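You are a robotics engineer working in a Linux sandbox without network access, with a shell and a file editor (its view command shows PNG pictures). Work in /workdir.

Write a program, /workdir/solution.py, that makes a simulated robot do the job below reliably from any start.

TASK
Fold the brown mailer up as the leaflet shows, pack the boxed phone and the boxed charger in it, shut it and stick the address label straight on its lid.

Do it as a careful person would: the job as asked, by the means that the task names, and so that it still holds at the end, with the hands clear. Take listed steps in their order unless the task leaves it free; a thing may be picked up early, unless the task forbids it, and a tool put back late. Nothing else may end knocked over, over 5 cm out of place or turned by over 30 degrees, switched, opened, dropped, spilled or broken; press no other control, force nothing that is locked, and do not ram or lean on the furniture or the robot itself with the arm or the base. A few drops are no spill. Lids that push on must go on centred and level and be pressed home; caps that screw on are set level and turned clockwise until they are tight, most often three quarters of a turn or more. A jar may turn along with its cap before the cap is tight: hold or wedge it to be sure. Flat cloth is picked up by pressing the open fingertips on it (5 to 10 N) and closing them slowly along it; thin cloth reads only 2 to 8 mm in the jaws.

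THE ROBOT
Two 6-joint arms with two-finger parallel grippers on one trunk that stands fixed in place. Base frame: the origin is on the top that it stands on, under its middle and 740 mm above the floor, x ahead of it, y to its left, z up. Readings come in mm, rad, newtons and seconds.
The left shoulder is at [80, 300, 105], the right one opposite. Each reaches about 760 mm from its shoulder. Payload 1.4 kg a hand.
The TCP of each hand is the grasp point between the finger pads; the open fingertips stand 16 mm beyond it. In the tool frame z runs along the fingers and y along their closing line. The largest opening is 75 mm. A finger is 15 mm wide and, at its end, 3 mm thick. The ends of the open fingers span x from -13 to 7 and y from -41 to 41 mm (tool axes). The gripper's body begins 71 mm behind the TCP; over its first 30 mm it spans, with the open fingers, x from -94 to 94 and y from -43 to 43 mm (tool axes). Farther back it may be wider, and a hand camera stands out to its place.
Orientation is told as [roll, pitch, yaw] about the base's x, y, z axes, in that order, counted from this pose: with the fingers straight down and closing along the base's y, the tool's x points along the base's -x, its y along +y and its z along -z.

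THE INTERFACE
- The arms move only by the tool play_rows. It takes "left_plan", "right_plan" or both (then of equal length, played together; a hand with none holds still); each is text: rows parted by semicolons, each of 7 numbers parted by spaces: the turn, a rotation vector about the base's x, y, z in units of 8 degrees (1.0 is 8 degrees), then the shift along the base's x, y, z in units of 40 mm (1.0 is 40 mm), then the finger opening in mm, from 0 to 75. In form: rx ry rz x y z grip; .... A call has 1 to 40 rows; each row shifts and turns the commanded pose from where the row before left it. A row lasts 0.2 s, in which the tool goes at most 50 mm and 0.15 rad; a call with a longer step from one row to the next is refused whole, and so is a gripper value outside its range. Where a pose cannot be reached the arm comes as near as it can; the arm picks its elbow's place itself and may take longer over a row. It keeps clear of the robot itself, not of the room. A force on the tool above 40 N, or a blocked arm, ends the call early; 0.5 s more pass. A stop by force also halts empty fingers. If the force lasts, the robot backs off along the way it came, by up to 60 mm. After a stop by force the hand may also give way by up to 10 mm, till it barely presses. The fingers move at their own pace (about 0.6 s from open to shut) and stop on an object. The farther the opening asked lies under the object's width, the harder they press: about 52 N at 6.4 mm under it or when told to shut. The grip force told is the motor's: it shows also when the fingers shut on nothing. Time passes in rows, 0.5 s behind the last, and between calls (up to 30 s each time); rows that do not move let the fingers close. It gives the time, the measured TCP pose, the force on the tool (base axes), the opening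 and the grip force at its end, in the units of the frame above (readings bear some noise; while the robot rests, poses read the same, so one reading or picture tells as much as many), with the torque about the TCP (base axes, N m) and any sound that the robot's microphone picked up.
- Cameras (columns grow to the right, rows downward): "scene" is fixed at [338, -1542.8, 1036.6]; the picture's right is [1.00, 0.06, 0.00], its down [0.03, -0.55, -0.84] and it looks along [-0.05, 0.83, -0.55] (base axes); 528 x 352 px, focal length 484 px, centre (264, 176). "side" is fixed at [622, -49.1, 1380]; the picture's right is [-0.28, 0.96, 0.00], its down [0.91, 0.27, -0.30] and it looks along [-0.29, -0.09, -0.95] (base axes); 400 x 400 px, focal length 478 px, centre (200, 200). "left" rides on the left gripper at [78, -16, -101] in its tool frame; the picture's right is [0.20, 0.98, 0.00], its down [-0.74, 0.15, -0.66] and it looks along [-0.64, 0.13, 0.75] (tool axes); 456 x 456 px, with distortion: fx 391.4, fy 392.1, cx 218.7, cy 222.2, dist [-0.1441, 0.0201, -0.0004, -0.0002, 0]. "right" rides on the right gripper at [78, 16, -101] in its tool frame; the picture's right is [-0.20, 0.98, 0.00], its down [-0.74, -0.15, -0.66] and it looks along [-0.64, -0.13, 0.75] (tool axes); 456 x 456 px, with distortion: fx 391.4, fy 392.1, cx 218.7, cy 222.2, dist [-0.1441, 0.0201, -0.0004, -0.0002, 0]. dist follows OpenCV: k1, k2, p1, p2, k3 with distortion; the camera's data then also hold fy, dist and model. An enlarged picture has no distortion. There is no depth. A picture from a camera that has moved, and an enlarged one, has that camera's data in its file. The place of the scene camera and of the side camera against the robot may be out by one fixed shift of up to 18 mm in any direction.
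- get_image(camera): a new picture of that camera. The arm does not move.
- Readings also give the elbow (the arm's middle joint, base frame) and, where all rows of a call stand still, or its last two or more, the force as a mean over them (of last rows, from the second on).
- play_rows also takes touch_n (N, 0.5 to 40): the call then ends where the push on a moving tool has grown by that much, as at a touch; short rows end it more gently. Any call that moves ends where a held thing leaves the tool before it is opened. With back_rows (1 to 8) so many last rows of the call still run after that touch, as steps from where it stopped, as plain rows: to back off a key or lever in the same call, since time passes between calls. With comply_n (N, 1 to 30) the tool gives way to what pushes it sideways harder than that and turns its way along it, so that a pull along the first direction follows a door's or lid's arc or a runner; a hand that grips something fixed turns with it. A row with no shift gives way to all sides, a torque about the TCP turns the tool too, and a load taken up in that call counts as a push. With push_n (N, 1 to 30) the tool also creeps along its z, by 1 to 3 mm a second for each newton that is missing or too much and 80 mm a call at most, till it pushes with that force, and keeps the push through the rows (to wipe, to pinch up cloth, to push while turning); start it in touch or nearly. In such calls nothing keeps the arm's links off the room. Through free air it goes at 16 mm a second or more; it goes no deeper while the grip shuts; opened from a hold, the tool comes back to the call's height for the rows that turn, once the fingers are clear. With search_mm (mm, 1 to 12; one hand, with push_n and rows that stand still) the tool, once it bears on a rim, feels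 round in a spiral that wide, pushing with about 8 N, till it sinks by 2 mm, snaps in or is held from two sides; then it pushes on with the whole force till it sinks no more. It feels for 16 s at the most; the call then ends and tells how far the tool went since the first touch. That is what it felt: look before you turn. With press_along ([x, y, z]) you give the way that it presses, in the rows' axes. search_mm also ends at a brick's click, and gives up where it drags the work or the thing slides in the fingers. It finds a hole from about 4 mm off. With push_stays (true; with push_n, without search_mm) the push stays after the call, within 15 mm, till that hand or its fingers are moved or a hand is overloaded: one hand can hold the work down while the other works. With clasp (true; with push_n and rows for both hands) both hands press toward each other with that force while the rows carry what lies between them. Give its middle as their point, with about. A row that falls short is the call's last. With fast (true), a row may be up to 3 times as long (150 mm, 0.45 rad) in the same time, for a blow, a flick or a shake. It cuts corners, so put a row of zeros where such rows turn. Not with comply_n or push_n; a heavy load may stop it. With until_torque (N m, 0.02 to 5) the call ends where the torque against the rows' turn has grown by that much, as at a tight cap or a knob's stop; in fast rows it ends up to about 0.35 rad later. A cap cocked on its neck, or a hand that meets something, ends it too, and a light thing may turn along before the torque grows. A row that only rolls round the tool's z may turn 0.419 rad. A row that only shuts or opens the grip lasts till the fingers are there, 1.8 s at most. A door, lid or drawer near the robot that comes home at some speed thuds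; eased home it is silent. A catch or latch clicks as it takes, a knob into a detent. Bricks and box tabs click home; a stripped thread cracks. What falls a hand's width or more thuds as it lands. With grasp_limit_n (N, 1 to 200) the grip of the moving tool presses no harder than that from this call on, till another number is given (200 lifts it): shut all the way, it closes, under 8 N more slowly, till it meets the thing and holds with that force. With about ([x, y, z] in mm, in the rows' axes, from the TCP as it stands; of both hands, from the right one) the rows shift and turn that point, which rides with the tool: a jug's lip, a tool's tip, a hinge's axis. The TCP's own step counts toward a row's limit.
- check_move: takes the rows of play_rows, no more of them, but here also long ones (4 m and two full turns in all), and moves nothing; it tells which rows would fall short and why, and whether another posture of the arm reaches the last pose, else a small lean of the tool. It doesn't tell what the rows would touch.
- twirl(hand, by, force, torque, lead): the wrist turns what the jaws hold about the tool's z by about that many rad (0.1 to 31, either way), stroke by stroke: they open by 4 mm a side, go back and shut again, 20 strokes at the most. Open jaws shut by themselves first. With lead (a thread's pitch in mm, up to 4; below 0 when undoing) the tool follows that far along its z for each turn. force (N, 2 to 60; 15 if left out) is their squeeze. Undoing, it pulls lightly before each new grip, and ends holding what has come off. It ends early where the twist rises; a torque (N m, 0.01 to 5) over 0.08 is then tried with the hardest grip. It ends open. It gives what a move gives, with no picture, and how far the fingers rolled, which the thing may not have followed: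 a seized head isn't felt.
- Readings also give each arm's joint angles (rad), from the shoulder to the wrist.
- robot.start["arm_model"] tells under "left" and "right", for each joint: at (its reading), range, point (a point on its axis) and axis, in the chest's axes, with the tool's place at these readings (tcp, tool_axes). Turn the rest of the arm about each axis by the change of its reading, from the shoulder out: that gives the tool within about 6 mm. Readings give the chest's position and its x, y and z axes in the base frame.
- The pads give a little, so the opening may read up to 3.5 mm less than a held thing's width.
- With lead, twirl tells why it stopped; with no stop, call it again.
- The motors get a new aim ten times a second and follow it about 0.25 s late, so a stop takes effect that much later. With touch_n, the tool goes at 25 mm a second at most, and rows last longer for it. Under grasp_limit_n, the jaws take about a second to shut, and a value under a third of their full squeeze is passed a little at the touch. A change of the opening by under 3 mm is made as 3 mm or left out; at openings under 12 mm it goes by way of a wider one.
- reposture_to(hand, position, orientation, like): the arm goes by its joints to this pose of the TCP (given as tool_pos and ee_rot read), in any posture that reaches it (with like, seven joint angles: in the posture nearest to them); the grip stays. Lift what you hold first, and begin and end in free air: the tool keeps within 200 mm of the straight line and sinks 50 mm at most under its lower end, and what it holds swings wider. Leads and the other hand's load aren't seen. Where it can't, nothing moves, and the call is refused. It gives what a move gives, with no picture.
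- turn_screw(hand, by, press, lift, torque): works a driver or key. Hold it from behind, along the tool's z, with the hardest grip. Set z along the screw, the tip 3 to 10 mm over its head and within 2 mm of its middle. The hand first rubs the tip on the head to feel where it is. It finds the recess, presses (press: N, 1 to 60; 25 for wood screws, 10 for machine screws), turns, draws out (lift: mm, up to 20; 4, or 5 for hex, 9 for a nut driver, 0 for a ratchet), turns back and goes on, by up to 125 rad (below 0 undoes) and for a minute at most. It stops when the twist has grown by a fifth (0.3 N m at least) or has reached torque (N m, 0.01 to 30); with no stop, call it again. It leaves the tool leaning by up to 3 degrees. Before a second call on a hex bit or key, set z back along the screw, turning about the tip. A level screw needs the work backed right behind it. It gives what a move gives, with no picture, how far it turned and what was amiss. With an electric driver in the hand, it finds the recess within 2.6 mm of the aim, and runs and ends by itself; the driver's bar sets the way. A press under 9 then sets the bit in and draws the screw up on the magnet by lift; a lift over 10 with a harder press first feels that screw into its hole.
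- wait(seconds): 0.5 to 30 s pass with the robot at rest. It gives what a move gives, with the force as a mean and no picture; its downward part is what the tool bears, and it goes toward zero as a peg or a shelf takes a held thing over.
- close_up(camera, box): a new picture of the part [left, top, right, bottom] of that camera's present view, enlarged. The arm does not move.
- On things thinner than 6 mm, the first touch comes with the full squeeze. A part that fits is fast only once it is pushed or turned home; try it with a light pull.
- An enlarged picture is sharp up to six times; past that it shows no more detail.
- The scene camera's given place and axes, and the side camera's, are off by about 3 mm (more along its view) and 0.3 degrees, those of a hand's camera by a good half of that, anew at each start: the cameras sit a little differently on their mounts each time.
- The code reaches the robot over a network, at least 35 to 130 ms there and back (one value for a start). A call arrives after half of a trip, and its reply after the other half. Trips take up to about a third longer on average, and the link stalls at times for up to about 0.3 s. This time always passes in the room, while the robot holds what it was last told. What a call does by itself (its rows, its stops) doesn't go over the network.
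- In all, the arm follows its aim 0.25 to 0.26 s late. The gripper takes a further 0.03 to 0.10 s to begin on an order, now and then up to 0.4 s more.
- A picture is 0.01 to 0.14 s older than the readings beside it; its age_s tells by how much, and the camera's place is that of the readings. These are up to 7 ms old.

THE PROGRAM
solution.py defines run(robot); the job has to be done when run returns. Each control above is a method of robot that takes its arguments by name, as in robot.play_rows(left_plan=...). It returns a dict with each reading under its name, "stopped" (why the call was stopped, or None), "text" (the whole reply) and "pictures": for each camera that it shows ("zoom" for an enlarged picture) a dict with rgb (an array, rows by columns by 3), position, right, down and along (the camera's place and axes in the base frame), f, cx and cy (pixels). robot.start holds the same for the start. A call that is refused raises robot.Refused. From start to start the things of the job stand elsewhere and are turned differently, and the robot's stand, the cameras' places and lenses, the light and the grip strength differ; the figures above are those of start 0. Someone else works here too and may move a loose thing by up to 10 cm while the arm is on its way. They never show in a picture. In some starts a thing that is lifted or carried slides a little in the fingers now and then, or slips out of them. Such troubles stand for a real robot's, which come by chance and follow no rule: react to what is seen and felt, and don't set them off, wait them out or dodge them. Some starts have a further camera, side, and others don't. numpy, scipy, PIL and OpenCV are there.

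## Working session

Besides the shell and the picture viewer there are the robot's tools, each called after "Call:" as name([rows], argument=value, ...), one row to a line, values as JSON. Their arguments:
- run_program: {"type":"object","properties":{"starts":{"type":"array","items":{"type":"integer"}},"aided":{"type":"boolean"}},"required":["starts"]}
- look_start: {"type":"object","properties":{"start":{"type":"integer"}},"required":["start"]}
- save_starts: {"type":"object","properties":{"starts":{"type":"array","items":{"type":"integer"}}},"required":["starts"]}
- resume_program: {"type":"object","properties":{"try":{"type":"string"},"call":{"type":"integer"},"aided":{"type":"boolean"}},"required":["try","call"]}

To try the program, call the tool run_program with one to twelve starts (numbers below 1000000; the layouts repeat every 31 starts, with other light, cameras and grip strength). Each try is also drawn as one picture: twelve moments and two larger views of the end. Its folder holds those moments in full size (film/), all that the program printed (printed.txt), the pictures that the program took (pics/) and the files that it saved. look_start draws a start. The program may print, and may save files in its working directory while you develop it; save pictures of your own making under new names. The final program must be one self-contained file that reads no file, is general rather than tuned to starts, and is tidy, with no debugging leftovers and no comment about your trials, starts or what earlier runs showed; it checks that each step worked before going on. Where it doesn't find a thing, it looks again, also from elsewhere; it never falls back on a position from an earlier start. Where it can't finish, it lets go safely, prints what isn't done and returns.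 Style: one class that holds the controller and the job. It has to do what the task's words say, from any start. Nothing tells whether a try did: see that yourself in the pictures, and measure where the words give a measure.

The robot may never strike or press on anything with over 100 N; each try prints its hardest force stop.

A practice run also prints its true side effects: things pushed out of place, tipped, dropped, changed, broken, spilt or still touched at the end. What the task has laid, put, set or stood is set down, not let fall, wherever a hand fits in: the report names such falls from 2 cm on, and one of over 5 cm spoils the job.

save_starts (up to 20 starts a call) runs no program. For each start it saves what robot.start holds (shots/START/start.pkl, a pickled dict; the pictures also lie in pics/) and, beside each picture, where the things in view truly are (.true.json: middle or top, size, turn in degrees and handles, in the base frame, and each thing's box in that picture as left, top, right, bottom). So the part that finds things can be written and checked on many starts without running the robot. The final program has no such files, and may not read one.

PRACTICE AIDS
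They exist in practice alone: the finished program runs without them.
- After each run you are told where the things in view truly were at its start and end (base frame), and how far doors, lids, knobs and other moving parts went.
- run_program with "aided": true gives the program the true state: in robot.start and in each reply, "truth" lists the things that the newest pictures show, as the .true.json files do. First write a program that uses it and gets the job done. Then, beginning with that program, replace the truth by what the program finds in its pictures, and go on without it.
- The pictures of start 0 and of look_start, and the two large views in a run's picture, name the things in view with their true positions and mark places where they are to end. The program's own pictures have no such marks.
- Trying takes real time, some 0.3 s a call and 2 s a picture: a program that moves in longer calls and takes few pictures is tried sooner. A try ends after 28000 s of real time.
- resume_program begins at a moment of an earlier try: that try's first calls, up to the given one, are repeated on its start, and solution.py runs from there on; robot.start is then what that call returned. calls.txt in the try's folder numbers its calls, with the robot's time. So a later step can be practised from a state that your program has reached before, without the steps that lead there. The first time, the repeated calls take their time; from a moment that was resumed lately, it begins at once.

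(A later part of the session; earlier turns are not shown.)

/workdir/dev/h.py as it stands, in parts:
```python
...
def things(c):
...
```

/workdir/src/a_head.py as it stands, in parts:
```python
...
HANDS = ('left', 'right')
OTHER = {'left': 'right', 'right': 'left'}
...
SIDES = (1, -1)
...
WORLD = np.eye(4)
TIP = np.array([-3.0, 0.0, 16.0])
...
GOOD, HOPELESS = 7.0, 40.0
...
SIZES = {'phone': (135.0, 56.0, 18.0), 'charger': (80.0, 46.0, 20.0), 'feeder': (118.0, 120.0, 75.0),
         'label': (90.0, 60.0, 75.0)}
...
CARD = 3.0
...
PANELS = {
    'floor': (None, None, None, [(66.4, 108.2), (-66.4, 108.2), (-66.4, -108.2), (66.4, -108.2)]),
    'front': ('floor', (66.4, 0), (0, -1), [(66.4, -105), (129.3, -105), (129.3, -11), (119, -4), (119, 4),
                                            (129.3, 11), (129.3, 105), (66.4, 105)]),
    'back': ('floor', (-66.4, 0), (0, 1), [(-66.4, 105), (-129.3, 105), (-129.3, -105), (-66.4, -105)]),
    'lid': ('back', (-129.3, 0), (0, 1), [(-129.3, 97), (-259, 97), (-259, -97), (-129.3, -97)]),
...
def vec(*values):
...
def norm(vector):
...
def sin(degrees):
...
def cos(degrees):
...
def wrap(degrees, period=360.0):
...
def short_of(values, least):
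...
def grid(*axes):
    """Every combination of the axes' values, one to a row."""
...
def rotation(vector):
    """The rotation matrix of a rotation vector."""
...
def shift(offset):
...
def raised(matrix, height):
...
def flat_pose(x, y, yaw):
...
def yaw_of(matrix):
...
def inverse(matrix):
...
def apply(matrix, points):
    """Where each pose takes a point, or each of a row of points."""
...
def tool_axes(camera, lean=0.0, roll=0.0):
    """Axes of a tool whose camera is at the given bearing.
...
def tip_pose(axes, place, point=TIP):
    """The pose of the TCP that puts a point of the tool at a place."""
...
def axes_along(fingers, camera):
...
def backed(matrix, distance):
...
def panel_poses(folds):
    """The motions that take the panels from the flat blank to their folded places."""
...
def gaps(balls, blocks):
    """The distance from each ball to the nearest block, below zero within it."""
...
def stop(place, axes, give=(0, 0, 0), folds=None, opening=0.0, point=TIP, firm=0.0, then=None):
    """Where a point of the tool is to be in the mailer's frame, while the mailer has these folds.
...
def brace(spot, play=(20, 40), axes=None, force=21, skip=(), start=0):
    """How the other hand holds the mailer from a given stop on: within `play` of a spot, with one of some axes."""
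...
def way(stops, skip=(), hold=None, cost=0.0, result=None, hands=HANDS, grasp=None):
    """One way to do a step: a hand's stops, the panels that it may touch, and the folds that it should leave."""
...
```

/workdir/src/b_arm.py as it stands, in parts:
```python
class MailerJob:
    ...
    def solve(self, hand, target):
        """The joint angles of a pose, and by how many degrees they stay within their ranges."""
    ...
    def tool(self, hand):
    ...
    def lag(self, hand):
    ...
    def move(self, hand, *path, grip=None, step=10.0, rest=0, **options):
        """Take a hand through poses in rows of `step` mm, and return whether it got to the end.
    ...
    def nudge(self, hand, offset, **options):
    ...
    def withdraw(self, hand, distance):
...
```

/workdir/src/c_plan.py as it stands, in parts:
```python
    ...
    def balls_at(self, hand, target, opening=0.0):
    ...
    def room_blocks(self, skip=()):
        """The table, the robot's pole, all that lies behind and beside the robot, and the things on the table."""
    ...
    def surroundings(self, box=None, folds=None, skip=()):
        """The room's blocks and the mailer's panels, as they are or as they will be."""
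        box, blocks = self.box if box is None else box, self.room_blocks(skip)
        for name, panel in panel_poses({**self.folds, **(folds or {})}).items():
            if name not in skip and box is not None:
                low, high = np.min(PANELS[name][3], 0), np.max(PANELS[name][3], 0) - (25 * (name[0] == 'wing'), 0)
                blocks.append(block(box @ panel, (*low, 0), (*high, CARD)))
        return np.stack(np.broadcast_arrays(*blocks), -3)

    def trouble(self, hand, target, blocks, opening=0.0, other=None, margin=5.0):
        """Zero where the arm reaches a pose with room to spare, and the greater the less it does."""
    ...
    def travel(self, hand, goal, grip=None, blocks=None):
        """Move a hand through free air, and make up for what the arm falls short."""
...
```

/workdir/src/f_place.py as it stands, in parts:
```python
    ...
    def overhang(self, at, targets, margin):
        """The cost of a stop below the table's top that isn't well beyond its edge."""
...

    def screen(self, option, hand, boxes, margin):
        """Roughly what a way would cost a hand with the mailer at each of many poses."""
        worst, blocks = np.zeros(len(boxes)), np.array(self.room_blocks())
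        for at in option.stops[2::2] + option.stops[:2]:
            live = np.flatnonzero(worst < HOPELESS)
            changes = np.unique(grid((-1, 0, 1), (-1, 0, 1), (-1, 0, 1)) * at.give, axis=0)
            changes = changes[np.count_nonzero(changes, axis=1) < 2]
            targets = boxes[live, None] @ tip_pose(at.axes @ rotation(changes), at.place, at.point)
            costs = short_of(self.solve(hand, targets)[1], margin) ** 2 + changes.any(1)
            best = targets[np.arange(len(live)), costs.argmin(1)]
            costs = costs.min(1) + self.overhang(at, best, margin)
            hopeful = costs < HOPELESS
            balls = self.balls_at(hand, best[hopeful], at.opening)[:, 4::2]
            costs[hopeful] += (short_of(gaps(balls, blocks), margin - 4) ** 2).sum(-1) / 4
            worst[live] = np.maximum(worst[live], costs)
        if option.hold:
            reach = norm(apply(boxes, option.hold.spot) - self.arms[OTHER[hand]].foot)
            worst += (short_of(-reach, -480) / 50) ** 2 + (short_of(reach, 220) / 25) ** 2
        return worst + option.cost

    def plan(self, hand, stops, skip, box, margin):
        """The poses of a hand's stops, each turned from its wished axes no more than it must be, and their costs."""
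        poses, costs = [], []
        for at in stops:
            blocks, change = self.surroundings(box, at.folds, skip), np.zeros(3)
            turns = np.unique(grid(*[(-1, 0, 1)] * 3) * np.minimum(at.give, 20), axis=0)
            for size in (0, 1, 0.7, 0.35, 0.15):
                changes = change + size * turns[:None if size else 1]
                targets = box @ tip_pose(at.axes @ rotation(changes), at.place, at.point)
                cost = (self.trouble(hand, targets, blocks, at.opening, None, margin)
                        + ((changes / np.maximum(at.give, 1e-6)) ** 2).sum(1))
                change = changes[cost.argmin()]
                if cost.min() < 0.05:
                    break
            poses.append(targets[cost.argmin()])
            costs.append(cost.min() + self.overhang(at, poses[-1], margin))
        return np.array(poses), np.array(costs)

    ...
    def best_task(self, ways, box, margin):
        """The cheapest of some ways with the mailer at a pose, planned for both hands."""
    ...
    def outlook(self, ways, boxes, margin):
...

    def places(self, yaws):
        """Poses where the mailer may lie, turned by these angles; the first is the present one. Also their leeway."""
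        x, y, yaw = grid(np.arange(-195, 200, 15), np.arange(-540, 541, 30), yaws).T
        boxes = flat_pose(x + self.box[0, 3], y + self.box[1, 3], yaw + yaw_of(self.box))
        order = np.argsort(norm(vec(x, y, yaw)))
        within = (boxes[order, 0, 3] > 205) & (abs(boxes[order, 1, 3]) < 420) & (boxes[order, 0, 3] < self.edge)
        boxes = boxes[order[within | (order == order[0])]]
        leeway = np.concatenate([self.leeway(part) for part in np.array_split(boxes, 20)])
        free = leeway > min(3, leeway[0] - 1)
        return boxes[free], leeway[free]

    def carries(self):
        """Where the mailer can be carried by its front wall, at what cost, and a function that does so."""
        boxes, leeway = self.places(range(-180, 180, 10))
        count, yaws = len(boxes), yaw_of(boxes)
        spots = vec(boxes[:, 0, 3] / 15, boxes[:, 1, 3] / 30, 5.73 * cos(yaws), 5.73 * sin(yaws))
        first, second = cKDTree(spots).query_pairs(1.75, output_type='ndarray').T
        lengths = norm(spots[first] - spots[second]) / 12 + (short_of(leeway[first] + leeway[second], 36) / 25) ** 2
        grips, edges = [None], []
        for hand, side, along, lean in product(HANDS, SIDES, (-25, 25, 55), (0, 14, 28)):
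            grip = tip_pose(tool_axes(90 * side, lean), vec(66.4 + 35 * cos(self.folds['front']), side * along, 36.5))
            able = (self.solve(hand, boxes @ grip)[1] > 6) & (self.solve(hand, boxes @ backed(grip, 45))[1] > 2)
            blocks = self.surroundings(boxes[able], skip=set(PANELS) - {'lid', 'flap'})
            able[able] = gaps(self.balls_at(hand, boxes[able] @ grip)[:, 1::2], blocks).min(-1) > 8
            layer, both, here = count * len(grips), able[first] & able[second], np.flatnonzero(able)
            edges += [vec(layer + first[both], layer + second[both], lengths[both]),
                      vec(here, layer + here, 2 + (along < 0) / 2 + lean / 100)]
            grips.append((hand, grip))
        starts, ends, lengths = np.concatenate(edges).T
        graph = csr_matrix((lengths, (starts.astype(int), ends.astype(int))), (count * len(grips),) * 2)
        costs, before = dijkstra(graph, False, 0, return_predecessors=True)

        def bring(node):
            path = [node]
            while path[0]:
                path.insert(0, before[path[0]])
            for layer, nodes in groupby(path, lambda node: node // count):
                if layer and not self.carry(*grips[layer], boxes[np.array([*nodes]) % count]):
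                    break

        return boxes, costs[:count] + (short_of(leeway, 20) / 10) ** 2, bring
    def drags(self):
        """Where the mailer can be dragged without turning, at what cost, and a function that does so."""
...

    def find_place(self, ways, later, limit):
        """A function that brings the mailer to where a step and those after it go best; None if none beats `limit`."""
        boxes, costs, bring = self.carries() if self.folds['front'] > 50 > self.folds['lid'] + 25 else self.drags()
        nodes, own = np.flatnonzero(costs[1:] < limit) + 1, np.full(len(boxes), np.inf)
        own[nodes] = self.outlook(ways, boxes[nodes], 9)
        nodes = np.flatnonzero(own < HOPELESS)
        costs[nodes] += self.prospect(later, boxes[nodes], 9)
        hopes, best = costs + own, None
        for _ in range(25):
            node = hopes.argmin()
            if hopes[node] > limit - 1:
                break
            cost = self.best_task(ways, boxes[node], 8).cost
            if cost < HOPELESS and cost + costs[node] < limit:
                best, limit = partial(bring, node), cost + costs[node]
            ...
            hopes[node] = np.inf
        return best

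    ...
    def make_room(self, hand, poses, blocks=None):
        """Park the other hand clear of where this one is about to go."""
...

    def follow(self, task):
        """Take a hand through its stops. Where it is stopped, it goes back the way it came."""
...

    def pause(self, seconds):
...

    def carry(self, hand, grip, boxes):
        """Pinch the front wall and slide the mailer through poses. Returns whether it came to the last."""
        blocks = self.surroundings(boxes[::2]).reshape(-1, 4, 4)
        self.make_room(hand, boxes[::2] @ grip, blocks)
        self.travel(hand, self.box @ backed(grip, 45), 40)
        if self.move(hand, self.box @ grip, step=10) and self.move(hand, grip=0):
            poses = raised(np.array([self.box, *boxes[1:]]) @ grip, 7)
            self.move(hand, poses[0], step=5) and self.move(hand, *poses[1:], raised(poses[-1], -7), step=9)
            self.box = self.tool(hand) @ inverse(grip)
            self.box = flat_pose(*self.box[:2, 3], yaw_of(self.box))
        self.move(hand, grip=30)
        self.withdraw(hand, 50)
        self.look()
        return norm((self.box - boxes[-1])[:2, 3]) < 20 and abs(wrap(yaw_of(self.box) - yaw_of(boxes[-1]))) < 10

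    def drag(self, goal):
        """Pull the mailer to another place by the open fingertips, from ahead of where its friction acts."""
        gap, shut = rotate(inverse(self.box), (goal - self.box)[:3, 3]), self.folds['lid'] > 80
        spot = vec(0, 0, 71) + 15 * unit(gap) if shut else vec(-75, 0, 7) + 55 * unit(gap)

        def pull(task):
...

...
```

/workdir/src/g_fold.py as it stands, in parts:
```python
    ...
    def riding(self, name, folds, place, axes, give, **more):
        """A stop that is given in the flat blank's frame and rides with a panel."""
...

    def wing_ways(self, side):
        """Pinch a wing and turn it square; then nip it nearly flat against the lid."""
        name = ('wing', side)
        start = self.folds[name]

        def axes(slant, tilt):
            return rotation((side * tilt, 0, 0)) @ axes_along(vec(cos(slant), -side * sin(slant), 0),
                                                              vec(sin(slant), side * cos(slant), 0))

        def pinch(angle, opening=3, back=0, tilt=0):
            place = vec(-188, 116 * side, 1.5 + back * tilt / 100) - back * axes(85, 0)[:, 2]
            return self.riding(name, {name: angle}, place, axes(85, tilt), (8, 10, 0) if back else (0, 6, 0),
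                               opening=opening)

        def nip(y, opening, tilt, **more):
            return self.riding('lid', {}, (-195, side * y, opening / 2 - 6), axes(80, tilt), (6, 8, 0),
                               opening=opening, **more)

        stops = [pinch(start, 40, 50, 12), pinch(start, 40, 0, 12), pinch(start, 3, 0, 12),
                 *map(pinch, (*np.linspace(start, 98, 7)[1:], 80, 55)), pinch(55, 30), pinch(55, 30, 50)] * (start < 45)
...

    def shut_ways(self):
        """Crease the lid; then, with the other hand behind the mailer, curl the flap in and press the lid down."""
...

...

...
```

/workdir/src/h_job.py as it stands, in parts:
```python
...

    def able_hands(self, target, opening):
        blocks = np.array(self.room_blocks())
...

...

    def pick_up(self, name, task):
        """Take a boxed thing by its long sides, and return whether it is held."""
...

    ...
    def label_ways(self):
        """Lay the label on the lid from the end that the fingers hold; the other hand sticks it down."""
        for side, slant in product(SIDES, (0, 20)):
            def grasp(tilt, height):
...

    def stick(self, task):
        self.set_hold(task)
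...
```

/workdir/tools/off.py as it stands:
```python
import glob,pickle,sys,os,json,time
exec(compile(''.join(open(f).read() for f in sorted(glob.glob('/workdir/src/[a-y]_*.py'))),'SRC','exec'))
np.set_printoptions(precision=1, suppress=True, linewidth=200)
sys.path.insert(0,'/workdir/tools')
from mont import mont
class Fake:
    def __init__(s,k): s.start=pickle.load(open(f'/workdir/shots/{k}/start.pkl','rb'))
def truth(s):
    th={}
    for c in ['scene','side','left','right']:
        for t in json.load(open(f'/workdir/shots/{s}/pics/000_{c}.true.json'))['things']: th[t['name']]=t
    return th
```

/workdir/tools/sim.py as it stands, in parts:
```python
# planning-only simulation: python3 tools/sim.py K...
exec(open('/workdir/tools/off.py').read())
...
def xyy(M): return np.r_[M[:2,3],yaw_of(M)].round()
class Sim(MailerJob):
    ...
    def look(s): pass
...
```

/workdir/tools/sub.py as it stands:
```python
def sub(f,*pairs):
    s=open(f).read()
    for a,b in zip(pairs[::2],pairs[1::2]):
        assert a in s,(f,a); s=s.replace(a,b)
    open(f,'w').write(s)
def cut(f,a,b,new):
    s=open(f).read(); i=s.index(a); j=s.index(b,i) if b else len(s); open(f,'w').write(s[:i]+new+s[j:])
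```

```bash
cd /workdir && python3 - <<'E'
import sys; sys.path.insert(0,'tools')
from sub import *
F='src/f_place.py'
cut(F,"    def places(","    def find_place(",'''    def places(self, yaws):
        """Poses where the mailer may lie, turned by these angles; the first is the present one. Also their leeway."""
        x, y, yaw = grid(np.arange(-195, 200, 15), np.arange(-540, 541, 30), yaws).T
        boxes = flat_pose(x + self.box[0, 3], y + self.box[1, 3], yaw + yaw_of(self.box))
        order = np.argsort(norm(vec(x, y, yaw)))
        within = (boxes[order, 0, 3] > 205) & (abs(boxes[order, 1, 3]) < 420) & (boxes[order, 0, 3] < self.edge)
        boxes = boxes[order[within | (order == order[0])]]
        leeway = np.concatenate([self.leeway(part) for part in np.array_split(boxes, 20)])
        free = leeway > min(3, leeway[0] - 1)
        return boxes[free], leeway[free]

    def pinchable(self):
        return self.folds['front'] > 50 and self.folds['lid'] < 25

    def grips(self):
        """Poses in the mailer's frame by which a hand takes it along: astride its front wall, or pressed on it."""
        if self.pinchable():
            side, along, lean = grid(SIDES, (-25, 25, 55), (0, 14, 28)).T
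            return tip_pose(tool_axes(90 * side, lean), vec(66.4 + 35 * cos(self.folds['front']), side * along, 36.5))
        axes = tool_axes(*grid(range(0, 360, 45), (0, 16, 32)).T)
        return tip_pose(axes, vec(0, 0, 72) if self.folds['lid'] > 80 else vec(-40, 0, 8))

    def carries(self):
        """Where the mailer can be brought, at what cost, and a function that brings it to one of these places."""
        boxes, leeway = self.places(range(-180, 180, 10) if self.pinchable() else range(-70, 71, 10))
        count, yaws = len(boxes), yaw_of(boxes)
        spots = vec(boxes[:, 0, 3] / 15, boxes[:, 1, 3] / 30, 5.73 * cos(yaws), 5.73 * sin(yaws))
        first, second = cKDTree(spots).query_pairs(1.75, output_type='ndarray').T
        lengths = (norm(spots[first] - spots[second]) / (12 if self.pinchable() else 4)
                   + (short_of(leeway[first] + leeway[second], 36) / 25) ** 2)
        blocks = self.surroundings(boxes, skip=set(PANELS) - {'lid', 'flap'} if self.folds['lid'] < 80 else PANELS)
        grips, edges = [None, *product(HANDS, self.grips())], []
        for layer, (hand, grip) in enumerate(grips[1:], 1):
            able = (self.solve(hand, boxes @ grip)[1] > 6) & (self.solve(hand, boxes @ backed(grip, 45))[1] > 2)
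            able[able] = gaps(self.balls_at(hand, boxes[able] @ grip)[:, 5::2], blocks[able]).min(-1) > 8
            able &= apply(boxes @ grip, TIP)[:, 0] < self.edge - 45 + 150 * self.pinchable()
            both, here = able[first] & able[second], np.flatnonzero(able)
            edges += [vec(count * layer + first[both], count * layer + second[both], lengths[both]),
                      vec(here, count * layer + here, 4 + 2 * grip[2, 2])]
        starts, ends, lengths = np.concatenate(edges).T
        graph = csr_matrix((lengths, (starts.astype(int), ends.astype(int))), (count * len(grips),) * 2)
        costs, before = dijkstra(graph, False, 0, return_predecessors=True)

        def bring(node):
            path = [node]
            while path[0]:
                path.insert(0, before[path[0]])
            for layer, nodes in groupby(path, lambda node: node // count):
                if layer and not self.carry(*grips[layer], boxes[np.array([*nodes]) % count]):
                    break

        return boxes, costs[:count] + (short_of(leeway, 20) / 10) ** 2, bring

''')
sub(F,"self.carries() if self.folds['front'] > 50 > self.folds['lid'] + 25 else self.drags()","self.carries()")
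cut(F,"    def carry(",None,'''    def carry(self, hand, grip, boxes):
        """Slide the mailer through poses by a grip, and return whether it came to the last."""
        self.make_room(hand, boxes[::2] @ grip, self.surroundings(boxes[::2]).reshape(-1, 4, 4))
        self.travel(hand, self.box @ backed(grip, 45), 40 if self.pinchable() else 75)
        poses = np.array([self.box, *boxes[1:]]) @ grip
        if self.move(hand, poses[0], step=10):
            if self.pinchable():
                self.move(hand, grip=0)
                self.move(hand, *raised(poses, 7), poses[-1], step=9)
            else:
                pressed = {'push_n': 8, 'press_along': [0, 0, -1], 'step': 5}
                self.move(hand, *poses[[0] * 5], *poses, **pressed)
                self.nudge(hand, self.lag(hand) * (1, 1, 0), rest=2, **pressed)
            box = self.tool(hand) @ inverse(grip)
            self.box = flat_pose(*box[:2, 3], yaw_of(box))
        self.move(hand, grip=max(30, self.grip[hand]))
        self.withdraw(hand, 50)
        self.look()
        return norm((self.box - boxes[-1])[:2, 3]) < 20 and abs(wrap(yaw_of(self.box) - yaw_of(boxes[-1]))) < 10
''')
H='src/h_job.py'
cut(H,"    def able_hands(","    def pick_up(",'''    def best_grasp(self, name, hand, grasps, opening):
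        """Which of some grasps on a thing suits a hand best, and its cost; the earlier ones are preferred."""
        blocks = np.array(self.room_blocks([name]))
        costs = self.trouble(hand, self.things[name] @ grasps, blocks, opening, margin=4) + np.arange(len(grasps)) / 4
        return grasps[costs.argmin()], costs.min()

    def pack_ways(self, name):
        """Set a boxed thing across the mailer's floor, or on the phone."""
        base, width = CARD + SIZES['phone'][2] * (name != 'phone'), SIZES[name][1]
        for hand, lean in product(HANDS, (0, -10, 10, -20, 20, 30)):
            along, end = grid((10, 0, 20, -10), SIDES).T
            grasp, cost = self.best_grasp(name, hand, tip_pose(tool_axes(90 - 90 * end, lean), vec(along * end, 0, 5)), 75)
            along = abs(apply(grasp, TIP)[0]) * np.sign(apply(grasp, TIP)[0] * grasp[0, 0])
            for side in SIDES[:2 * (cost < GOOD)]:
                def at(height, give, opening=width - 6, then=None):
                    return stop((5, side * (along + 5), base + 5 + height), tool_axes(90 * side, lean), give,
                                opening=opening, then=then)
                stops = [at(95, (12, 15, 0)), at(45, (5, 8, 0)), at(3, (0, 0, 0), then=partial(self.set_down, name)),
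                         at(1, (0, 0, 0), width + 12), at(45, (5, 8, 0), width + 12), at(80, (12, 15, 0), width + 12)]
                yield way(stops, cost=cost + abs(lean) / 14, hands=[hand], grasp=grasp)

''')
cut(H,"        for side, slant in product(SIDES, (0, 20)):","    def stick(",'''        for hand, side, slant in product(HANDS, SIDES, (0, 20)):
            def grasp(tilt, height):
                axes = rotation((0, 0, -side * slant)) @ axes_along(vec(0, side * cos(tilt), -sin(tilt)), (-1, 0, 0))
                return tip_pose(axes, vec(36, -16 * side, height), (0, 0, 16))

            taken, cost = self.best_grasp('label', hand, np.array([grasp(tilt, 73) for tilt in range(25, 50, 5)]), 26)
            for tilt, yaw in product((28, 40), (0, 180)[:2 * (cost < 2 * GOOD)]):
                frame = flat_pose(0, 20, yaw) @ shift((0, 0, 66))

                def at(x, y, z, give=(0, 0, 0), **more):
                    target = frame @ shift((x, -side * y, z)) @ grasp(tilt, 6)
                    return stop(apply(target, TIP), target[:3, :3], give, **more)

                hang = 46 * sin(tilt)
                stops = [at(0, 0, 75, (15, 15, 15)), at(0, 0, hang + 8, firm=8), at(0, 0, hang - 8, firm=8),
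                         at(0, 2, 0, firm=8, then=self.stick), at(0, 2, 5, opening=12, firm=1),
                         at(24, 32, 11, opening=12, firm=1), at(24, 32, 35, (10, 10, 10), opening=12)]
                hold = brace(apply(frame, (-18, 8 * side, 4)), (6, 6), force=5, skip=['lid'], start=3)
                yield way(stops, ['lid'], hold, cost + tilt / 14 - 2 + slant / 20, hands=[hand], grasp=taken)

''')
cut('tools/sim.py',"    def drag(","    def follow","")
E
export OMP_NUM_THREADS=1; (timeout 560 python3 tools/sim.py 0 1 2 3 4 5 6 7 > /tmp/s1.txt 2>&1 & timeout 560 python3 tools/sim.py 27 28 24 29 8 9 13 21 > /tmp/s2.txt 2>&1; wait); cat /tmp/s1.txt /tmp/s2.txt | cut -c1-420
```

```text
0 36s Cr[308 -131 20] raisfron:l1 Cr[338 -161 -100] raisback:l0 creafron:r0 Cr[323 -101 -150] foldear:r0 foldear:r4 rollside:r1 Cr[323 -161 150] foldear:l0 foldear:l4 rollside:l0 Cr[308 -131 180] foldflap:l0 Cr[323 -11 -170] foldwing:r0 Cr[323 -131 160] foldwing:l0 packphon:r2 Cr[308 49 140] packchar:r1 Cl[368 79 40] shutlid:l2 sticlabe:l0
1 13s Cr[308 -226 31] raisfron:l1 Cr[323 -256 -109] raisback:l1 creafron:r1 Cr[353 -46 -39] foldear:l4 foldear:l4 rollside:l3 Cr[353 -106 21] foldear:r3 foldear:r4 rollside:r3 foldflap:l0 !!foldwing the arms find no way to do it
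2 43s Cl[311 -228 29] raisfron:l1 Cr[341 -198 -101] raisback:l0 creafron:r0 Cr[386 -168 -11] foldear:l3 foldear:l4 rollside:l3 Cr[311 -228 149] foldear:l0 foldear:l4 rollside:l0 Cr[296 -168 179] foldflap:l0 Cr[326 -18 -171] foldwing:r0 Cr[326 -138 159] foldwing:l0 packphon:r3 Cr[311 42 139] packchar:r1 Cl[371 -18 39] shutlid:l3 sticlabe:l0
3 43s Cr[315 -212 27] raisfron:l1 Cr[330 -212 -103] raisback:l0 creafron:r0 Cr[375 -152 -23] foldear:l3 foldear:l4 rollside:l3 Cr[360 -152 47] Cr[285 -152 137] foldear:l0 foldear:l4 Cr[315 -32 147] rollside:l0 Cr[315 -92 -173] foldflap:l0 Cl[330 148 -163] foldwing:r0 Cl[315 -62 177] foldwing:l0 Cr[330 28 137] packphon:r1 packchar:r1 Cl[375 58 47] shutlid:l2 sticlabe:l0
4 45s Cr[338 89 43] raisfron:l1 Cl[338 89 103] raisback:r1 creafron:l0 Cl[323 29 153] foldear:l0 foldear:l4 rollside:l0 Cr[308 -1 -147] foldear:r0 foldear:r4 rollside:r0 Cr[338 59 173] foldflap:r0 Cl[308 149 -157] foldwing:r0 Cl[308 -61 173] foldwing:l0 Cr[293 59 143] packphon:r1 Cr[308 -1 -137] packchar:l1 Cr[353 -61 -47] shutlid:r2 sticlabe:r0
5 36s Cr[312 -157 -28] raisfron:r1 Cr[342 -217 -98] raisback:l0 creafron:r1 Cr[357 -187 -18] foldear:l3 foldear:l4 rollside:l3 Cr[357 -187 42] Cr[327 -217 152] foldear:l0 foldear:l4 rollside:l0 Cr[312 -187 -178] foldflap:l0 Cr[327 -7 -168] foldwing:r4 Cr[327 -127 162] foldwing:l0 Cr[327 23 132] packphon:r1 packchar:r1 Cl[372 -7 42] shutlid:l2 sticlabe:l0
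Traceback (most recent call last):
  File "/workdir/tools/sim.py", line 23, in <module>
    try: c.work()
         ~~~~~~^^
  File "SRC", line 1509, in work
  File "/workdir/tools/sim.py", line 19, in carry_out
    s.name=''.join(w[:4] for w in step.name.split() if w not in('the','a','an','in','on','wall'))[-8:]; MailerJob.carry_out(s,step,later)
                                                                                                        ~~~~~~~~~~~~~~~~~~~^^^^^^^^^^^^^^
  File "SRC", line 1494, in carry_out
  File "SRC", line 1091, in find_place
  File "SRC", line 1070, in carries
IndexError: boolean index did not match indexed array along axis 0; size of axis is 6 but size of corresponding boolean axis is 2618
27 20s Cr[361 -250 30] raisfron:l1 Cr[316 -280 -120] raisback:l2 creafron:r1 Cr[346 -280 30] foldear:l0 foldear:l3 Cr[361 -130 -40] rollside:l3 Cr[346 -130 20] foldear:r3 foldear:r4 rollside:r3 foldflap:l0 !!foldwing the arms find no way to do it
28 1s !!raisfron the arms find no way to do it
24 29s Cr[311 -220 35] raisfron:l1 Cr[341 -100 105] raisback:r2 creafron:l0 Cr[326 -100 145] foldear:l0 foldear:l4 rollside:l0 Cr[326 -100 -155] foldear:r0 foldear:r4 rollside:r1 foldflap:l0 Cr[371 50 -15] Cl[326 230 -155] foldwing:r1 Cl[371 200 15] Cl[341 -100 115] Cr[311 -160 155] foldwing:l0 packphon:r2 Cr[266 -70 125] packchar:r0 Cr[326 -100 5] Cr[356 -100 -45] shutlid:r2 sticlabe:r0
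29 18s Cr[318 -234 33] raisfron:l1 Cr[333 -264 -107] raisback:l1 creafron:r1 Cr[363 -54 -37] foldear:l4 foldear:l4 rollside:l3 Cr[318 -144 -127] Cr[318 -264 153] foldear:l0 foldear:l5 rollside:l0 Cr[303 -204 -177] foldflap:l0 !!foldwing the arms find no way to do it
8 36s Cl[314 -211 35] raisfron:l1 Cr[329 -211 -105] raisback:l1 creafron:r0 Cr[269 -121 -45] foldear:l2 foldear:l4 rollside:l3 Cr[269 -121 75] Cr[269 -121 135] foldear:l0 foldear:l4 rollside:l0 Cr[269 -121 175] foldflap:l0 Cr[329 59 -175] foldwing:r0 Cr[314 -61 175] foldwing:l0 Cr[329 29 135] packphon:r2 packchar:r1 Cl[359 29 45] shutlid:l3 sticlabe:l0
Traceback (most recent call last):
  File "/workdir/tools/sim.py", line 23, in <module>
    try: c.work()
         ~~~~~~^^
  File "SRC", line 1509, in work
  File "/workdir/tools/sim.py", line 19, in carry_out
    s.name=''.join(w[:4] for w in step.name.split() if w not in('the','a','an','in','on','wall'))[-8:]; MailerJob.carry_out(s,step,later)
                                                                                                        ~~~~~~~~~~~~~~~~~~~^^^^^^^^^^^^^^
  File "SRC", line 1494, in carry_out
  File "SRC", line 1091, in find_place
  File "SRC", line 1070, in carries
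IndexError: boolean index did not match indexed array along axis 0; size of axis is 6 but size of corresponding boolean axis is 2755
```

```bash
cd /workdir && export OMP_NUM_THREADS=1; python3 - <<'E'
import sys; sys.path.insert(0,'tools')
from sub import *
sub('src/f_place.py',"skip=set(PANELS) - {'lid', 'flap'} if self.folds['lid'] < 80 else PANELS)","skip=set(PANELS) - ({'lid', 'flap'} if self.folds['lid'] < 80 else {'floor'}))")
E
cat > /tmp/t.py <<'E'
import sys; A=sys.argv[1:]; sys.argv=['x']; __name__='x'
exec(open('/workdir/tools/sim.py').read())
def wing(self,side,slant,cam,x,ns,part):
        name = ('wing', side); start = self.folds[name]
        def axes(slant, tilt):
            return rotation((side * tilt, 0, 0)) @ axes_along(vec(cos(slant), -side * sin(slant), 0), cam*vec(sin(slant), side * cos(slant), 0))
        def pinch(angle, opening=3, back=0, tilt=0):
            place = vec(x, 116 * side, 1.5 + back * tilt / 100) - back * axes(slant, 0)[:, 2]
            return self.riding(name, {name: angle}, place, axes(slant, tilt), (8, 10, 0) if back else (0, 6, 0), opening=opening)
        def nip(y, opening, tilt, **more):
            return self.riding('lid', {}, (-195, side * y, opening / 2 - 6), axes(ns, tilt), (6, 8, 0), opening=opening, **more)
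        s1 = [pinch(start, 40, 50, 12), pinch(start, 40, 0, 12), *map(pinch, np.linspace(start, 98, 7)[1:]), pinch(55, 30, 50)]
        s2 = [nip(150, 33, 12), nip(60, 33, 6), nip(60, 12, 0), nip(60, 75, 6), nip(120, 75, 12), nip(150, 75, 18)]
        return way([s1,s2][part], [name, 'lid'], brace((20, -55 * side, 7), (10, 15)), 0, {name: 92})
c=Sim(27); c.box=flat_pose(320,-160,180)
for s in SIDES: c.folds.update({('outer',s):90,('rim',s):81,('inner',s):99,('front ear',s):90,('back ear',s):90})
c.folds.update(front=90,back=90,lid=-22,flap=int(A[0]))
boxes,lee=c.places(range(-180,180,10)); boxes=boxes[boxes[:,1,3]<0][::3]
for part,sl in((0,(85,70,55,40,25)),(1,(80,60,45))):
 for slant in sl:
  for cam in(1,-1):
    w=wing(c,1,slant,cam,-188 if slant>60 else -200,slant,part); o=[]
    for h in HANDS:
      sc=c.screen(w,h,boxes,8); idx=np.flatnonzero(sc<4); w.hands=[h]
      if len(idx):
        pick=c.random.choice(idx,min(8,len(idx)),replace=False); cs=np.array([c.best_task([w],boxes[i],7).cost for i in pick])
        o.append(f'{h[0]} n{len(idx)} ok{(cs<7).sum()}/{len(cs)} {cs.min():.0f} {xyy(boxes[pick[cs.argmin()]])}')
    print(part,slant,cam,*o,flush=True)
E
(python3 /tmp/t.py 70 > /tmp/s1.txt 2>&1 & python3 /tmp/t.py 0 > /tmp/s2.txt 2>&1; wait); cat /tmp/s1.txt; echo; cat /tmp/s2.txt
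```

```text
0 85 1 l n6 ok0/6 849 [ 305. -160.   30.]
0 85 -1
0 70 1 l n2 ok0/2 1337 [ 335. -190.   30.]
0 70 -1
0 55 1 r n2 ok0/2 16 [ 305. -100.  170.]
0 55 -1
0 40 1 l n1 ok0/1 682 [ 380. -130.   50.] r n3 ok0/3 75 [ 320. -130.  140.]
0 40 -1
0 25 1 l n13 ok0/8 144 [ 275. -130.    0.] r n5 ok0/5 147 [ 335. -130.  130.]
0 25 -1 l n3 ok0/3 100 [ 230. -100.  -30.] r n1 ok0/1 92 [365. -70.  80.]
1 80 1 l n177 ok6/8 0 [ 365. -310.  -10.] r n9 ok8/8 0 [ 335. -160.  150.]
1 80 -1 r n4 ok4/4 0 [ 335. -130.  170.]
1 60 1 l n184 ok6/8 3 [ 335. -340.  -10.] r n19 ok8/8 3 [ 305. -130.  160.]
1 60 -1 l n29 ok8/8 0 [ 230. -100.  -30.] r n11 ok8/8 0 [ 305. -100.  170.]
1 45 1 l n185 ok0/8 32 [ 365. -370.  -20.] r n26 ok0/8 32 [ 230. -100.  170.]
1 45 -1 l n41 ok8/8 0 [ 380. -130.  -20.] r n10 ok8/8 0 [ 335. -160.  150.]

0 85 1 l n7 ok0/7 666 [ 365. -130.   40.]
0 85 -1
0 70 1 l n4 ok0/4 579 [ 365. -130.   40.]
0 70 -1
0 55 1 l n2 ok0/2 586 [ 335. -130.   30.] r n2 ok2/2 1 [ 320. -100.  170.]
0 55 -1
0 40 1 l n1 ok0/1 927 [ 365. -130.   40.] r n4 ok4/4 2 [ 320. -160.  140.]
0 40 -1
0 25 1 l n12 ok0/8 188 [ 290. -130.    0.] r n4 ok0/4 82 [ 350. -130.  130.]
0 25 -1 l n6 ok4/6 3 [ 230. -100.  -20.] r n1 ok0/1 263 [365. -70.  80.]
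1 80 1 l n157 ok7/8 0 [ 290. -310.    0.] r n8 ok8/8 0 [ 320. -100.  170.]
1 80 -1 l n1 ok1/1 2 [ 335. -250.  -30.] r n3 ok3/3 0 [ 320. -100.  170.]
1 60 1 l n171 ok7/8 1 [ 290. -220.  -10.] r n16 ok8/8 1 [ 275. -100.  160.]
1 60 -1 l n34 ok8/8 0 [ 290. -160.  -30.] r n10 ok8/8 0 [ 335. -130.  170.]
1 45 1 l n181 ok0/8 8 [ 350. -250.   10.] r n22 ok0/8 8 [ 260. -130.  150.]
1 45 -1 l n39 ok8/8 0 [ 335. -250.  -30.] r n9 ok8/8 0 [ 335. -160.  150.]
```

```bash
cd /workdir && export OMP_NUM_THREADS=1; python3 - <<'E'
import sys; sys.path.insert(0,'tools')
from sub import *
cut('src/g_fold.py',"    def wing_ways(","    def shut_ways(",'''    def wing_ways(self, side):
        """Push a wing round with one finger, and nip it nearly flat against the lid with the other behind the lid."""
        name = ('wing', side)
        for camera, slant in product(SIDES, (80, 62)):
            axes = axes_along(vec(cos(slant), -side * sin(slant), 0), camera * vec(sin(slant), side * cos(slant), 0))

            def at(out, height, opening=60, tilt=8, **more):
                place = (-203, side * (96.4 + out), height - opening / 2)
                return self.riding('lid', {}, place, rotation((side * tilt, 0, 0)) @ axes, (6, 8, 0), opening=opening,
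                                   **more)

            stops = [at(85, -22), at(40, -18), at(40, 20), at(28, 42), at(10, 48)]
            if self.folds[name] > 45:
                stops = [at(70, 42)]
            stops += [at(-10, 45), at(-32, 30, 40, 4), at(-36, 6, 12, 0, firm=1, then=self.pause(4)),
                      at(-36, 68, 75, 6), at(25, 68, 75, 12), at(55, 68, 75, 16)]
            yield way(stops, [name, 'lid'], brace((15, -40 * side, 7), (15, 30)), (80 - slant) / 18, {name: 92})

''')
sub('src/h_job.py',"base + 5 + height), tool_axes","height), tool_axes",
"""[at(95, (12, 15, 0)), at(45, (5, 8, 0)), at(3, (0, 0, 0), then=partial(self.set_down, name)),
                         at(1, (0, 0, 0), width + 12), at(45, (5, 8, 0), width + 12), at(80, (12, 15, 0), width + 12)]""",
"""[at(95, (10, 12, 0)), at(62, (4, 6, 0)), at(base + 8, (0, 0, 0), then=partial(self.set_down, name)),
                         at(base + 28, (2, 3, 0), width + 12), at(80, (10, 12, 0), width + 12)]""")
E
cat > /tmp/t.py <<'E'
import sys; A=sys.argv[1:]; sys.argv=['x']; __name__='x'
exec(open('/workdir/tools/sim.py').read())
c=Sim(int(A[0])); c.box=flat_pose(320,-160,180)
for s in SIDES: c.folds.update({('outer',s):90,('rim',s):81,('inner',s):99,('front ear',s):90,('back ear',s):90,('wing',s):90})
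c.folds.update(front=90,back=90,lid=-22,flap=70)
boxes,lee=c.places(range(-180,180,10)); boxes=boxes[(boxes[:,1,3]<0)&(boxes[:,1,3]>-350)]
def show(name,ws):
  o=[]
  for h in HANDS:
    W=[way(w.stops,w.skip,w.hold,w.cost,hands=[h]) for w in ws if h in w.hands]
    sc=c.outlook(W,boxes,8); idx=np.flatnonzero(sc<5)
    if len(idx):
      pick=c.random.choice(idx,min(8,len(idx)),replace=False); cs=np.array([c.best_task(W,boxes[i],7).cost for i in pick])
      y=np.round(yaw_of(boxes[idx])/30).astype(int)*30
      o.append(f'{h[0]} n{len(idx)} yaws{np.unique(y)} ok{(cs<7).sum()}/{len(cs)} {cs.min():.0f} {xyy(boxes[pick[cs.argmin()]])}')
  print(name,*o,flush=True); return c.outlook(ws,boxes,8)<6
a=show('phone',list(c.pack_ways('phone'))); b=show('charger',list(c.pack_ways('charger')))
ws=list(c.shut_ways()); d=show('both',ws)
e=show('down',[way(w.stops[:13],w.skip) for w in ws])
c.folds['lid']=39; f=show('shut',list(c.shut_ways())); c.folds.update(lid=90,flap=90); g=show('label',list(c.label_ways()))
print((a&b).sum(),(a&b&d).sum(),(a&b&e&f).sum(),(a&b&e&f&g).sum(),(d&g).sum())
E
(python3 /tmp/t.py 1 > /tmp/s1.txt 2>&1 & python3 /tmp/t.py 27 > /tmp/s2.txt 2>&1; wait); cat /tmp/s1.txt; echo; cat /tmp/s2.txt
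```

```text
phone r n3344 yaws[-180 -150 -120  -90  -60  -30    0   30   60   90  120  150  180] ok4/8 0 [ 215. -100.  -30.]
charger r n3380 yaws[-180 -150 -120  -90  -60  -30    0   30   60   90  120  150  180] ok7/8 0 [ 290. -100.   40.]
both l n3 yaws[-150] ok0/3 8681 [ 305. -100. -140.] r n52 yaws[-60 -30 120] ok2/8 2 [ 365. -190.  -60.]
down l n589 yaws[-150 -120  -90  -60  -30    0] ok8/8 0 [ 215. -160.  -90.] r n428 yaws[-90 -60 -30   0  30  60  90 120] ok8/8 0 [365. -40.  80.]
shut l n137 yaws[-180 -150    0   30   60   90  150  180] ok2/8 3 [365. -40.  80.] r n822 yaws[-180 -150 -120  -90  -60  -30  120  150  180] ok5/8 2 [305. -70. -50.]
label l n1697 yaws[-180 -150 -120  -60  -30    0   30   60  120  150  180] ok8/8 0 [ 380. -100.  -10.] r n744 yaws[-180 -150  -90  -60  -30    0   30   60  120  150  180] ok8/8 0 [ 230. -160.    0.]
3348 58 392 91 35

phone r n3078 yaws[-180 -150 -120  -90  -60  -30    0   30   60   90  120  150  180] ok4/8 0 [ 350. -220.   50.]
charger r n3085 yaws[-180 -150 -120  -90  -60  -30    0   30   60   90  120  150  180] ok5/8 0 [ 320. -280.  -70.]
both r n32 yaws[-60 -30 120] ok4/8 2 [ 350. -160.  -50.]
down l n547 yaws[-150 -120  -90  -60  -30    0] ok8/8 0 [ 245. -130. -130.] r n332 yaws[-90 -60 -30   0  30  60  90 120] ok8/8 0 [ 380. -190.  -20.]
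shut l n95 yaws[-180 -150    0   30   60   90  150  180] ok1/8 5 [ 305. -100.   50.] r n657 yaws[-180 -150 -120  -90  -60  -30  120  150  180] ok5/8 2 [ 260. -250.  -90.]
label l n1524 yaws[-180 -150 -120  -60  -30    0   30   60  120  150  180] ok8/8 0 [ 275. -160. -160.] r n596 yaws[-180 -150 -120  -60  -30    0   30   60  120  150  180] ok8/8 0 [ 245. -130.    0.]
3085 33 330 55 19
```

```bash
cd /workdir && export OMP_NUM_THREADS=1; python3 - <<'E'
import sys; sys.path.insert(0,'tools')
from sub import *
cut('src/f_place.py',"    def screen(","    def plan(",'''    def screen(self, option, hand, boxes, margin):
        """Roughly what a way would cost a hand with the mailer at each of many poses."""
        worst, hold = np.zeros(len(boxes)), option.hold

        def judge(hand, at, choices, costs, skip):
            live = np.flatnonzero(worst < HOPELESS)
            targets = boxes[live, None] @ choices
            costs = costs + short_of(self.solve(hand, targets)[1], margin) ** 2
            best = targets[np.arange(len(live)), costs.argmin(1)]
            costs = costs.min(1) + self.overhang(at, best, margin)
            hopeful = costs < HOPELESS
            blocks = self.surroundings(boxes[live[hopeful]], at.folds, {*PANELS} - {'lid', 'flap'} | {*skip})
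            balls = self.balls_at(hand, best[hopeful], at.opening)[:, 5::2]
            costs[hopeful] += (short_of(gaps(balls, blocks), margin - 6) ** 2).sum(-1) / 4
            worst[live] = np.maximum(worst[live], costs)

        for at in option.stops[2::2] + option.stops[:2]:
            turns = np.unique(np.vstack([(0, 0, 0), np.diag(at.give), -np.diag(at.give)]), axis=0)
            judge(hand, at, tip_pose(at.axes @ rotation(turns), at.place, at.point), turns.any(1), option.skip)
        if hold:
            axes = hold.axes[::1 + 4 * (len(hold.axes) > 40)]
            judge(OTHER[hand], stop(hold.spot, None, folds=option.stops[hold.start].folds), tip_pose(axes, hold.spot),
                  3 + 3 * axes[:, 2, 2], hold.skip)
        return worst + option.cost

''')
sub('src/c_plan.py',"""        for name, panel in panel_poses({**self.folds, **(folds or {})}).items():
            if name not in skip and box is not None:""","""        for name, panel in panel_poses({**self.folds, **(folds or {})}).items():
            if name not in skip and box is not None:""","        return np.stack(np.broadcast_arrays(*blocks), -3)\n","        return np.stack(np.broadcast_arrays(*blocks, WORLD if box is None else box)[:-1], -3)\n")
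E
(timeout 570 python3 tools/sim.py 0 1 2 3 4 5 6 7 > /tmp/s1.txt 2>&1 & timeout 570 python3 tools/sim.py 27 28 24 29 8 9 13 21 > /tmp/s2.txt 2>&1; wait); cat /tmp/s1.txt /tmp/s2.txt | sed 's/fold//g; s/rais//g; s/roll//g; s/pack//g'| cut -c1-420
```

```text
0 31s Cr[308 -131 20] fron:l1 Cr[338 -161 -100] back:l0 creafron:r0 Cr[323 -101 -150] ear:r0 ear:r4 side:r1 Cr[323 -161 150] ear:l0 ear:l4 side:l0 Cr[293 -11 -170] flap:l0 wing:r1 wing:l0 Cl[308 -11 -80] Cr[368 -41 -40] phon:r1 char:r1 shutlid:r2 sticlabe:r0
1 28s Cr[308 -226 31] fron:l1 Cr[323 -256 -109] back:l1 creafron:r1 Cr[353 -46 -39] ear:l4 ear:l4 side:l3 Cr[353 -106 21] ear:r3 ear:r4 side:r3 flap:l0 Cr[308 -106 161] wing:r1 wing:l0 Cr[323 -106 -149] Cr[353 -76 -49] phon:r0 char:r0 shutlid:r3 sticlabe:r0
2 37s Cl[311 -228 29] fron:l1 Cr[341 -198 -101] back:l0 creafron:r0 Cr[326 -228 -31] ear:l5 ear:l4 side:l3 Cr[326 -228 -161] Cr[311 -228 149] ear:l0 ear:l4 side:l0 Cr[281 -18 -171] flap:l0 wing:r1 wing:l0 Cr[296 -48 -121] Cr[371 -48 -41] phon:r1 char:r1 shutlid:r2 sticlabe:r0
3 25s Cr[315 -212 27] fron:l1 Cr[330 -212 -103] back:l0 creafron:r0 Cr[315 -182 -163] Cr[330 178 -153] ear:r0 ear:r3 side:r0 Cl[300 -2 147] ear:l0 ear:l4 side:l0 Cr[315 -32 167] flap:r0 wing:r0 wing:l1 Cr[330 -32 -113] Cr[360 -62 -43] phon:r0 char:r0 shutlid:r2 sticlabe:r0
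4 24s Cr[323 29 -37] fron:r1 Cr[338 -121 -97] back:l0 creafron:r0 Cr[308 -1 -147] ear:r0 ear:r4 side:r0 Cr[323 -1 153] ear:l0 ear:l4 side:l0 flap:r1 Cr[323 -1 173] wing:r0 wing:l1 Cr[323 -1 83] Cl[368 -1 43] phon:r0 char:l1 shutlid:l3 sticlabe:l0
5 29s Cr[312 -157 -28] fron:r1 Cr[342 -217 -98] back:l0 creafron:r1 Cr[372 -187 -18] ear:l3 ear:l4 side:l3 Cr[357 -217 42] Cr[327 -217 152] ear:l0 ear:l4 side:l0 Cr[297 -67 172] flap:l0 wing:r1 wing:l0 Cr[297 -67 -128] Cr[342 -97 -48] phon:r0 char:r0 shutlid:r3 sticlabe:r0
6 31s Cl[263 193 33] fron:l1 Cl[293 163 103] back:r0 creafron:l0 Cl[278 73 143] ear:l0 ear:l4 side:l1 Cr[263 103 -147] ear:r0 ear:r4 side:r0 Cr[278 13 -177] flap:r0 wing:r0 wing:l0 Cr[278 13 43] phon:r0 char:l1 Cl[323 193 53] shutlid:l2 !!sticlabe the arms find no way to do it
7 25s Cr[308 -226 -35] fron:r1 Cr[323 -256 -105] back:l1 creafron:r1 Cr[368 -46 -35] ear:l3 ear:l4 side:l3 Cr[368 -76 15] ear:r3 ear:r4 side:r3 Cr[308 -76 175] flap:l0 wing:r1 wing:l0 Cr[308 -76 -135] Cr[353 -76 -45] phon:r0 char:r0 shutlid:r2 sticlabe:r0
27 36s Cr[316 -250 -40] fron:r1 Cr[316 -310 -120] back:l2 creafron:r1 Cr[361 -280 30] ear:l0 ear:l3 Cr[361 -190 -40] side:l3 Cr[361 -130 20] ear:r3 ear:r4 side:r3 flap:l0 wing:l5 Cr[286 -190 160] wing:l0 Cr[301 -160 -150] Cr[346 -100 -50] phon:r0 char:r0 shutlid:r2 sticlabe:r0
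28 1s !!fron the arms find no way to do it
24 26s Cr[311 -220 35] fron:l1 Cr[326 -280 -105] back:l1 creafron:r1 Cr[296 -130 -45] ear:l4 ear:l4 side:l3 Cr[311 -100 75] Cr[311 -70 145] ear:l0 ear:l4 side:l0 Cr[326 -70 165] flap:r0 wing:r0 wing:l0 Cr[326 -100 -125] Cr[356 -70 -45] phon:r0 char:r0 shutlid:r2 sticlabe:r0
29 32s Cr[318 -234 33] fron:l1 Cr[318 -294 -107] back:l1 creafron:r2 Cr[363 -24 -37] ear:l3 ear:l4 side:l3 Cr[318 -144 -127] Cr[318 -264 153] ear:l0 ear:l5 side:l0 Cr[303 -84 173] flap:l0 wing:r1 wing:l0 Cr[318 -114 -117] Cr[348 -84 -47] phon:r0 char:r0 shutlid:r3 sticlabe:r0
8 25s Cl[314 -211 35] fron:l1 Cr[329 -241 -105] back:l1 creafron:r1 Cr[314 -211 -155] Cr[329 119 -155] ear:r0 ear:r3 side:r0 Cr[314 -31 145] ear:l0 ear:l4 side:l0 Cr[314 -61 175] flap:l0 wing:r1 wing:l0 Cr[314 -61 -135] Cr[359 -61 -45] phon:r0 char:r0 shutlid:r2 sticlabe:r0
9 25s Cr[316 -229 -27] fron:r1 Cr[346 -229 -97] back:l0 creafron:r1 Cr[316 -199 -157] Cr[316 161 -147] ear:r0 ear:r4 side:r0 Cl[316 -49 143] ear:l0 ear:l4 side:l0 Cr[316 -19 173] flap:r0 wing:r0 wing:l0 Cr[331 -79 -137] Cr[346 -79 -47] phon:r0 char:r0 shutlid:r3 sticlabe:r0
13 32s Cr[307 -43 32] fron:l1 Cr[322 -193 -98] back:l0 creafron:r0 Cr[307 17 -148] ear:r0 ear:r4 side:r0 Cr[307 -103 152] ear:l0 ear:l4 side:l0 Cr[292 17 172] flap:r0 wing:r0 wing:l2 Cr[292 17 -138] Cr[352 -73 -48] phon:r0 !!char the arms find no way to do it
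21 33s Cr[309 -42 27] fron:l1 Cl[339 18 97] back:r1 creafron:l1 Cl[279 -102 137] ear:l0 ear:l4 side:l0 Cr[324 -12 -153] ear:r0 ear:r4 side:r0 flap:l1 Cr[324 -12 177] wing:r0 wing:l0 Cr[324 -12 77] Cl[369 18 37] phon:r0 char:r27 shutlid:l2 sticlabe:l1
```

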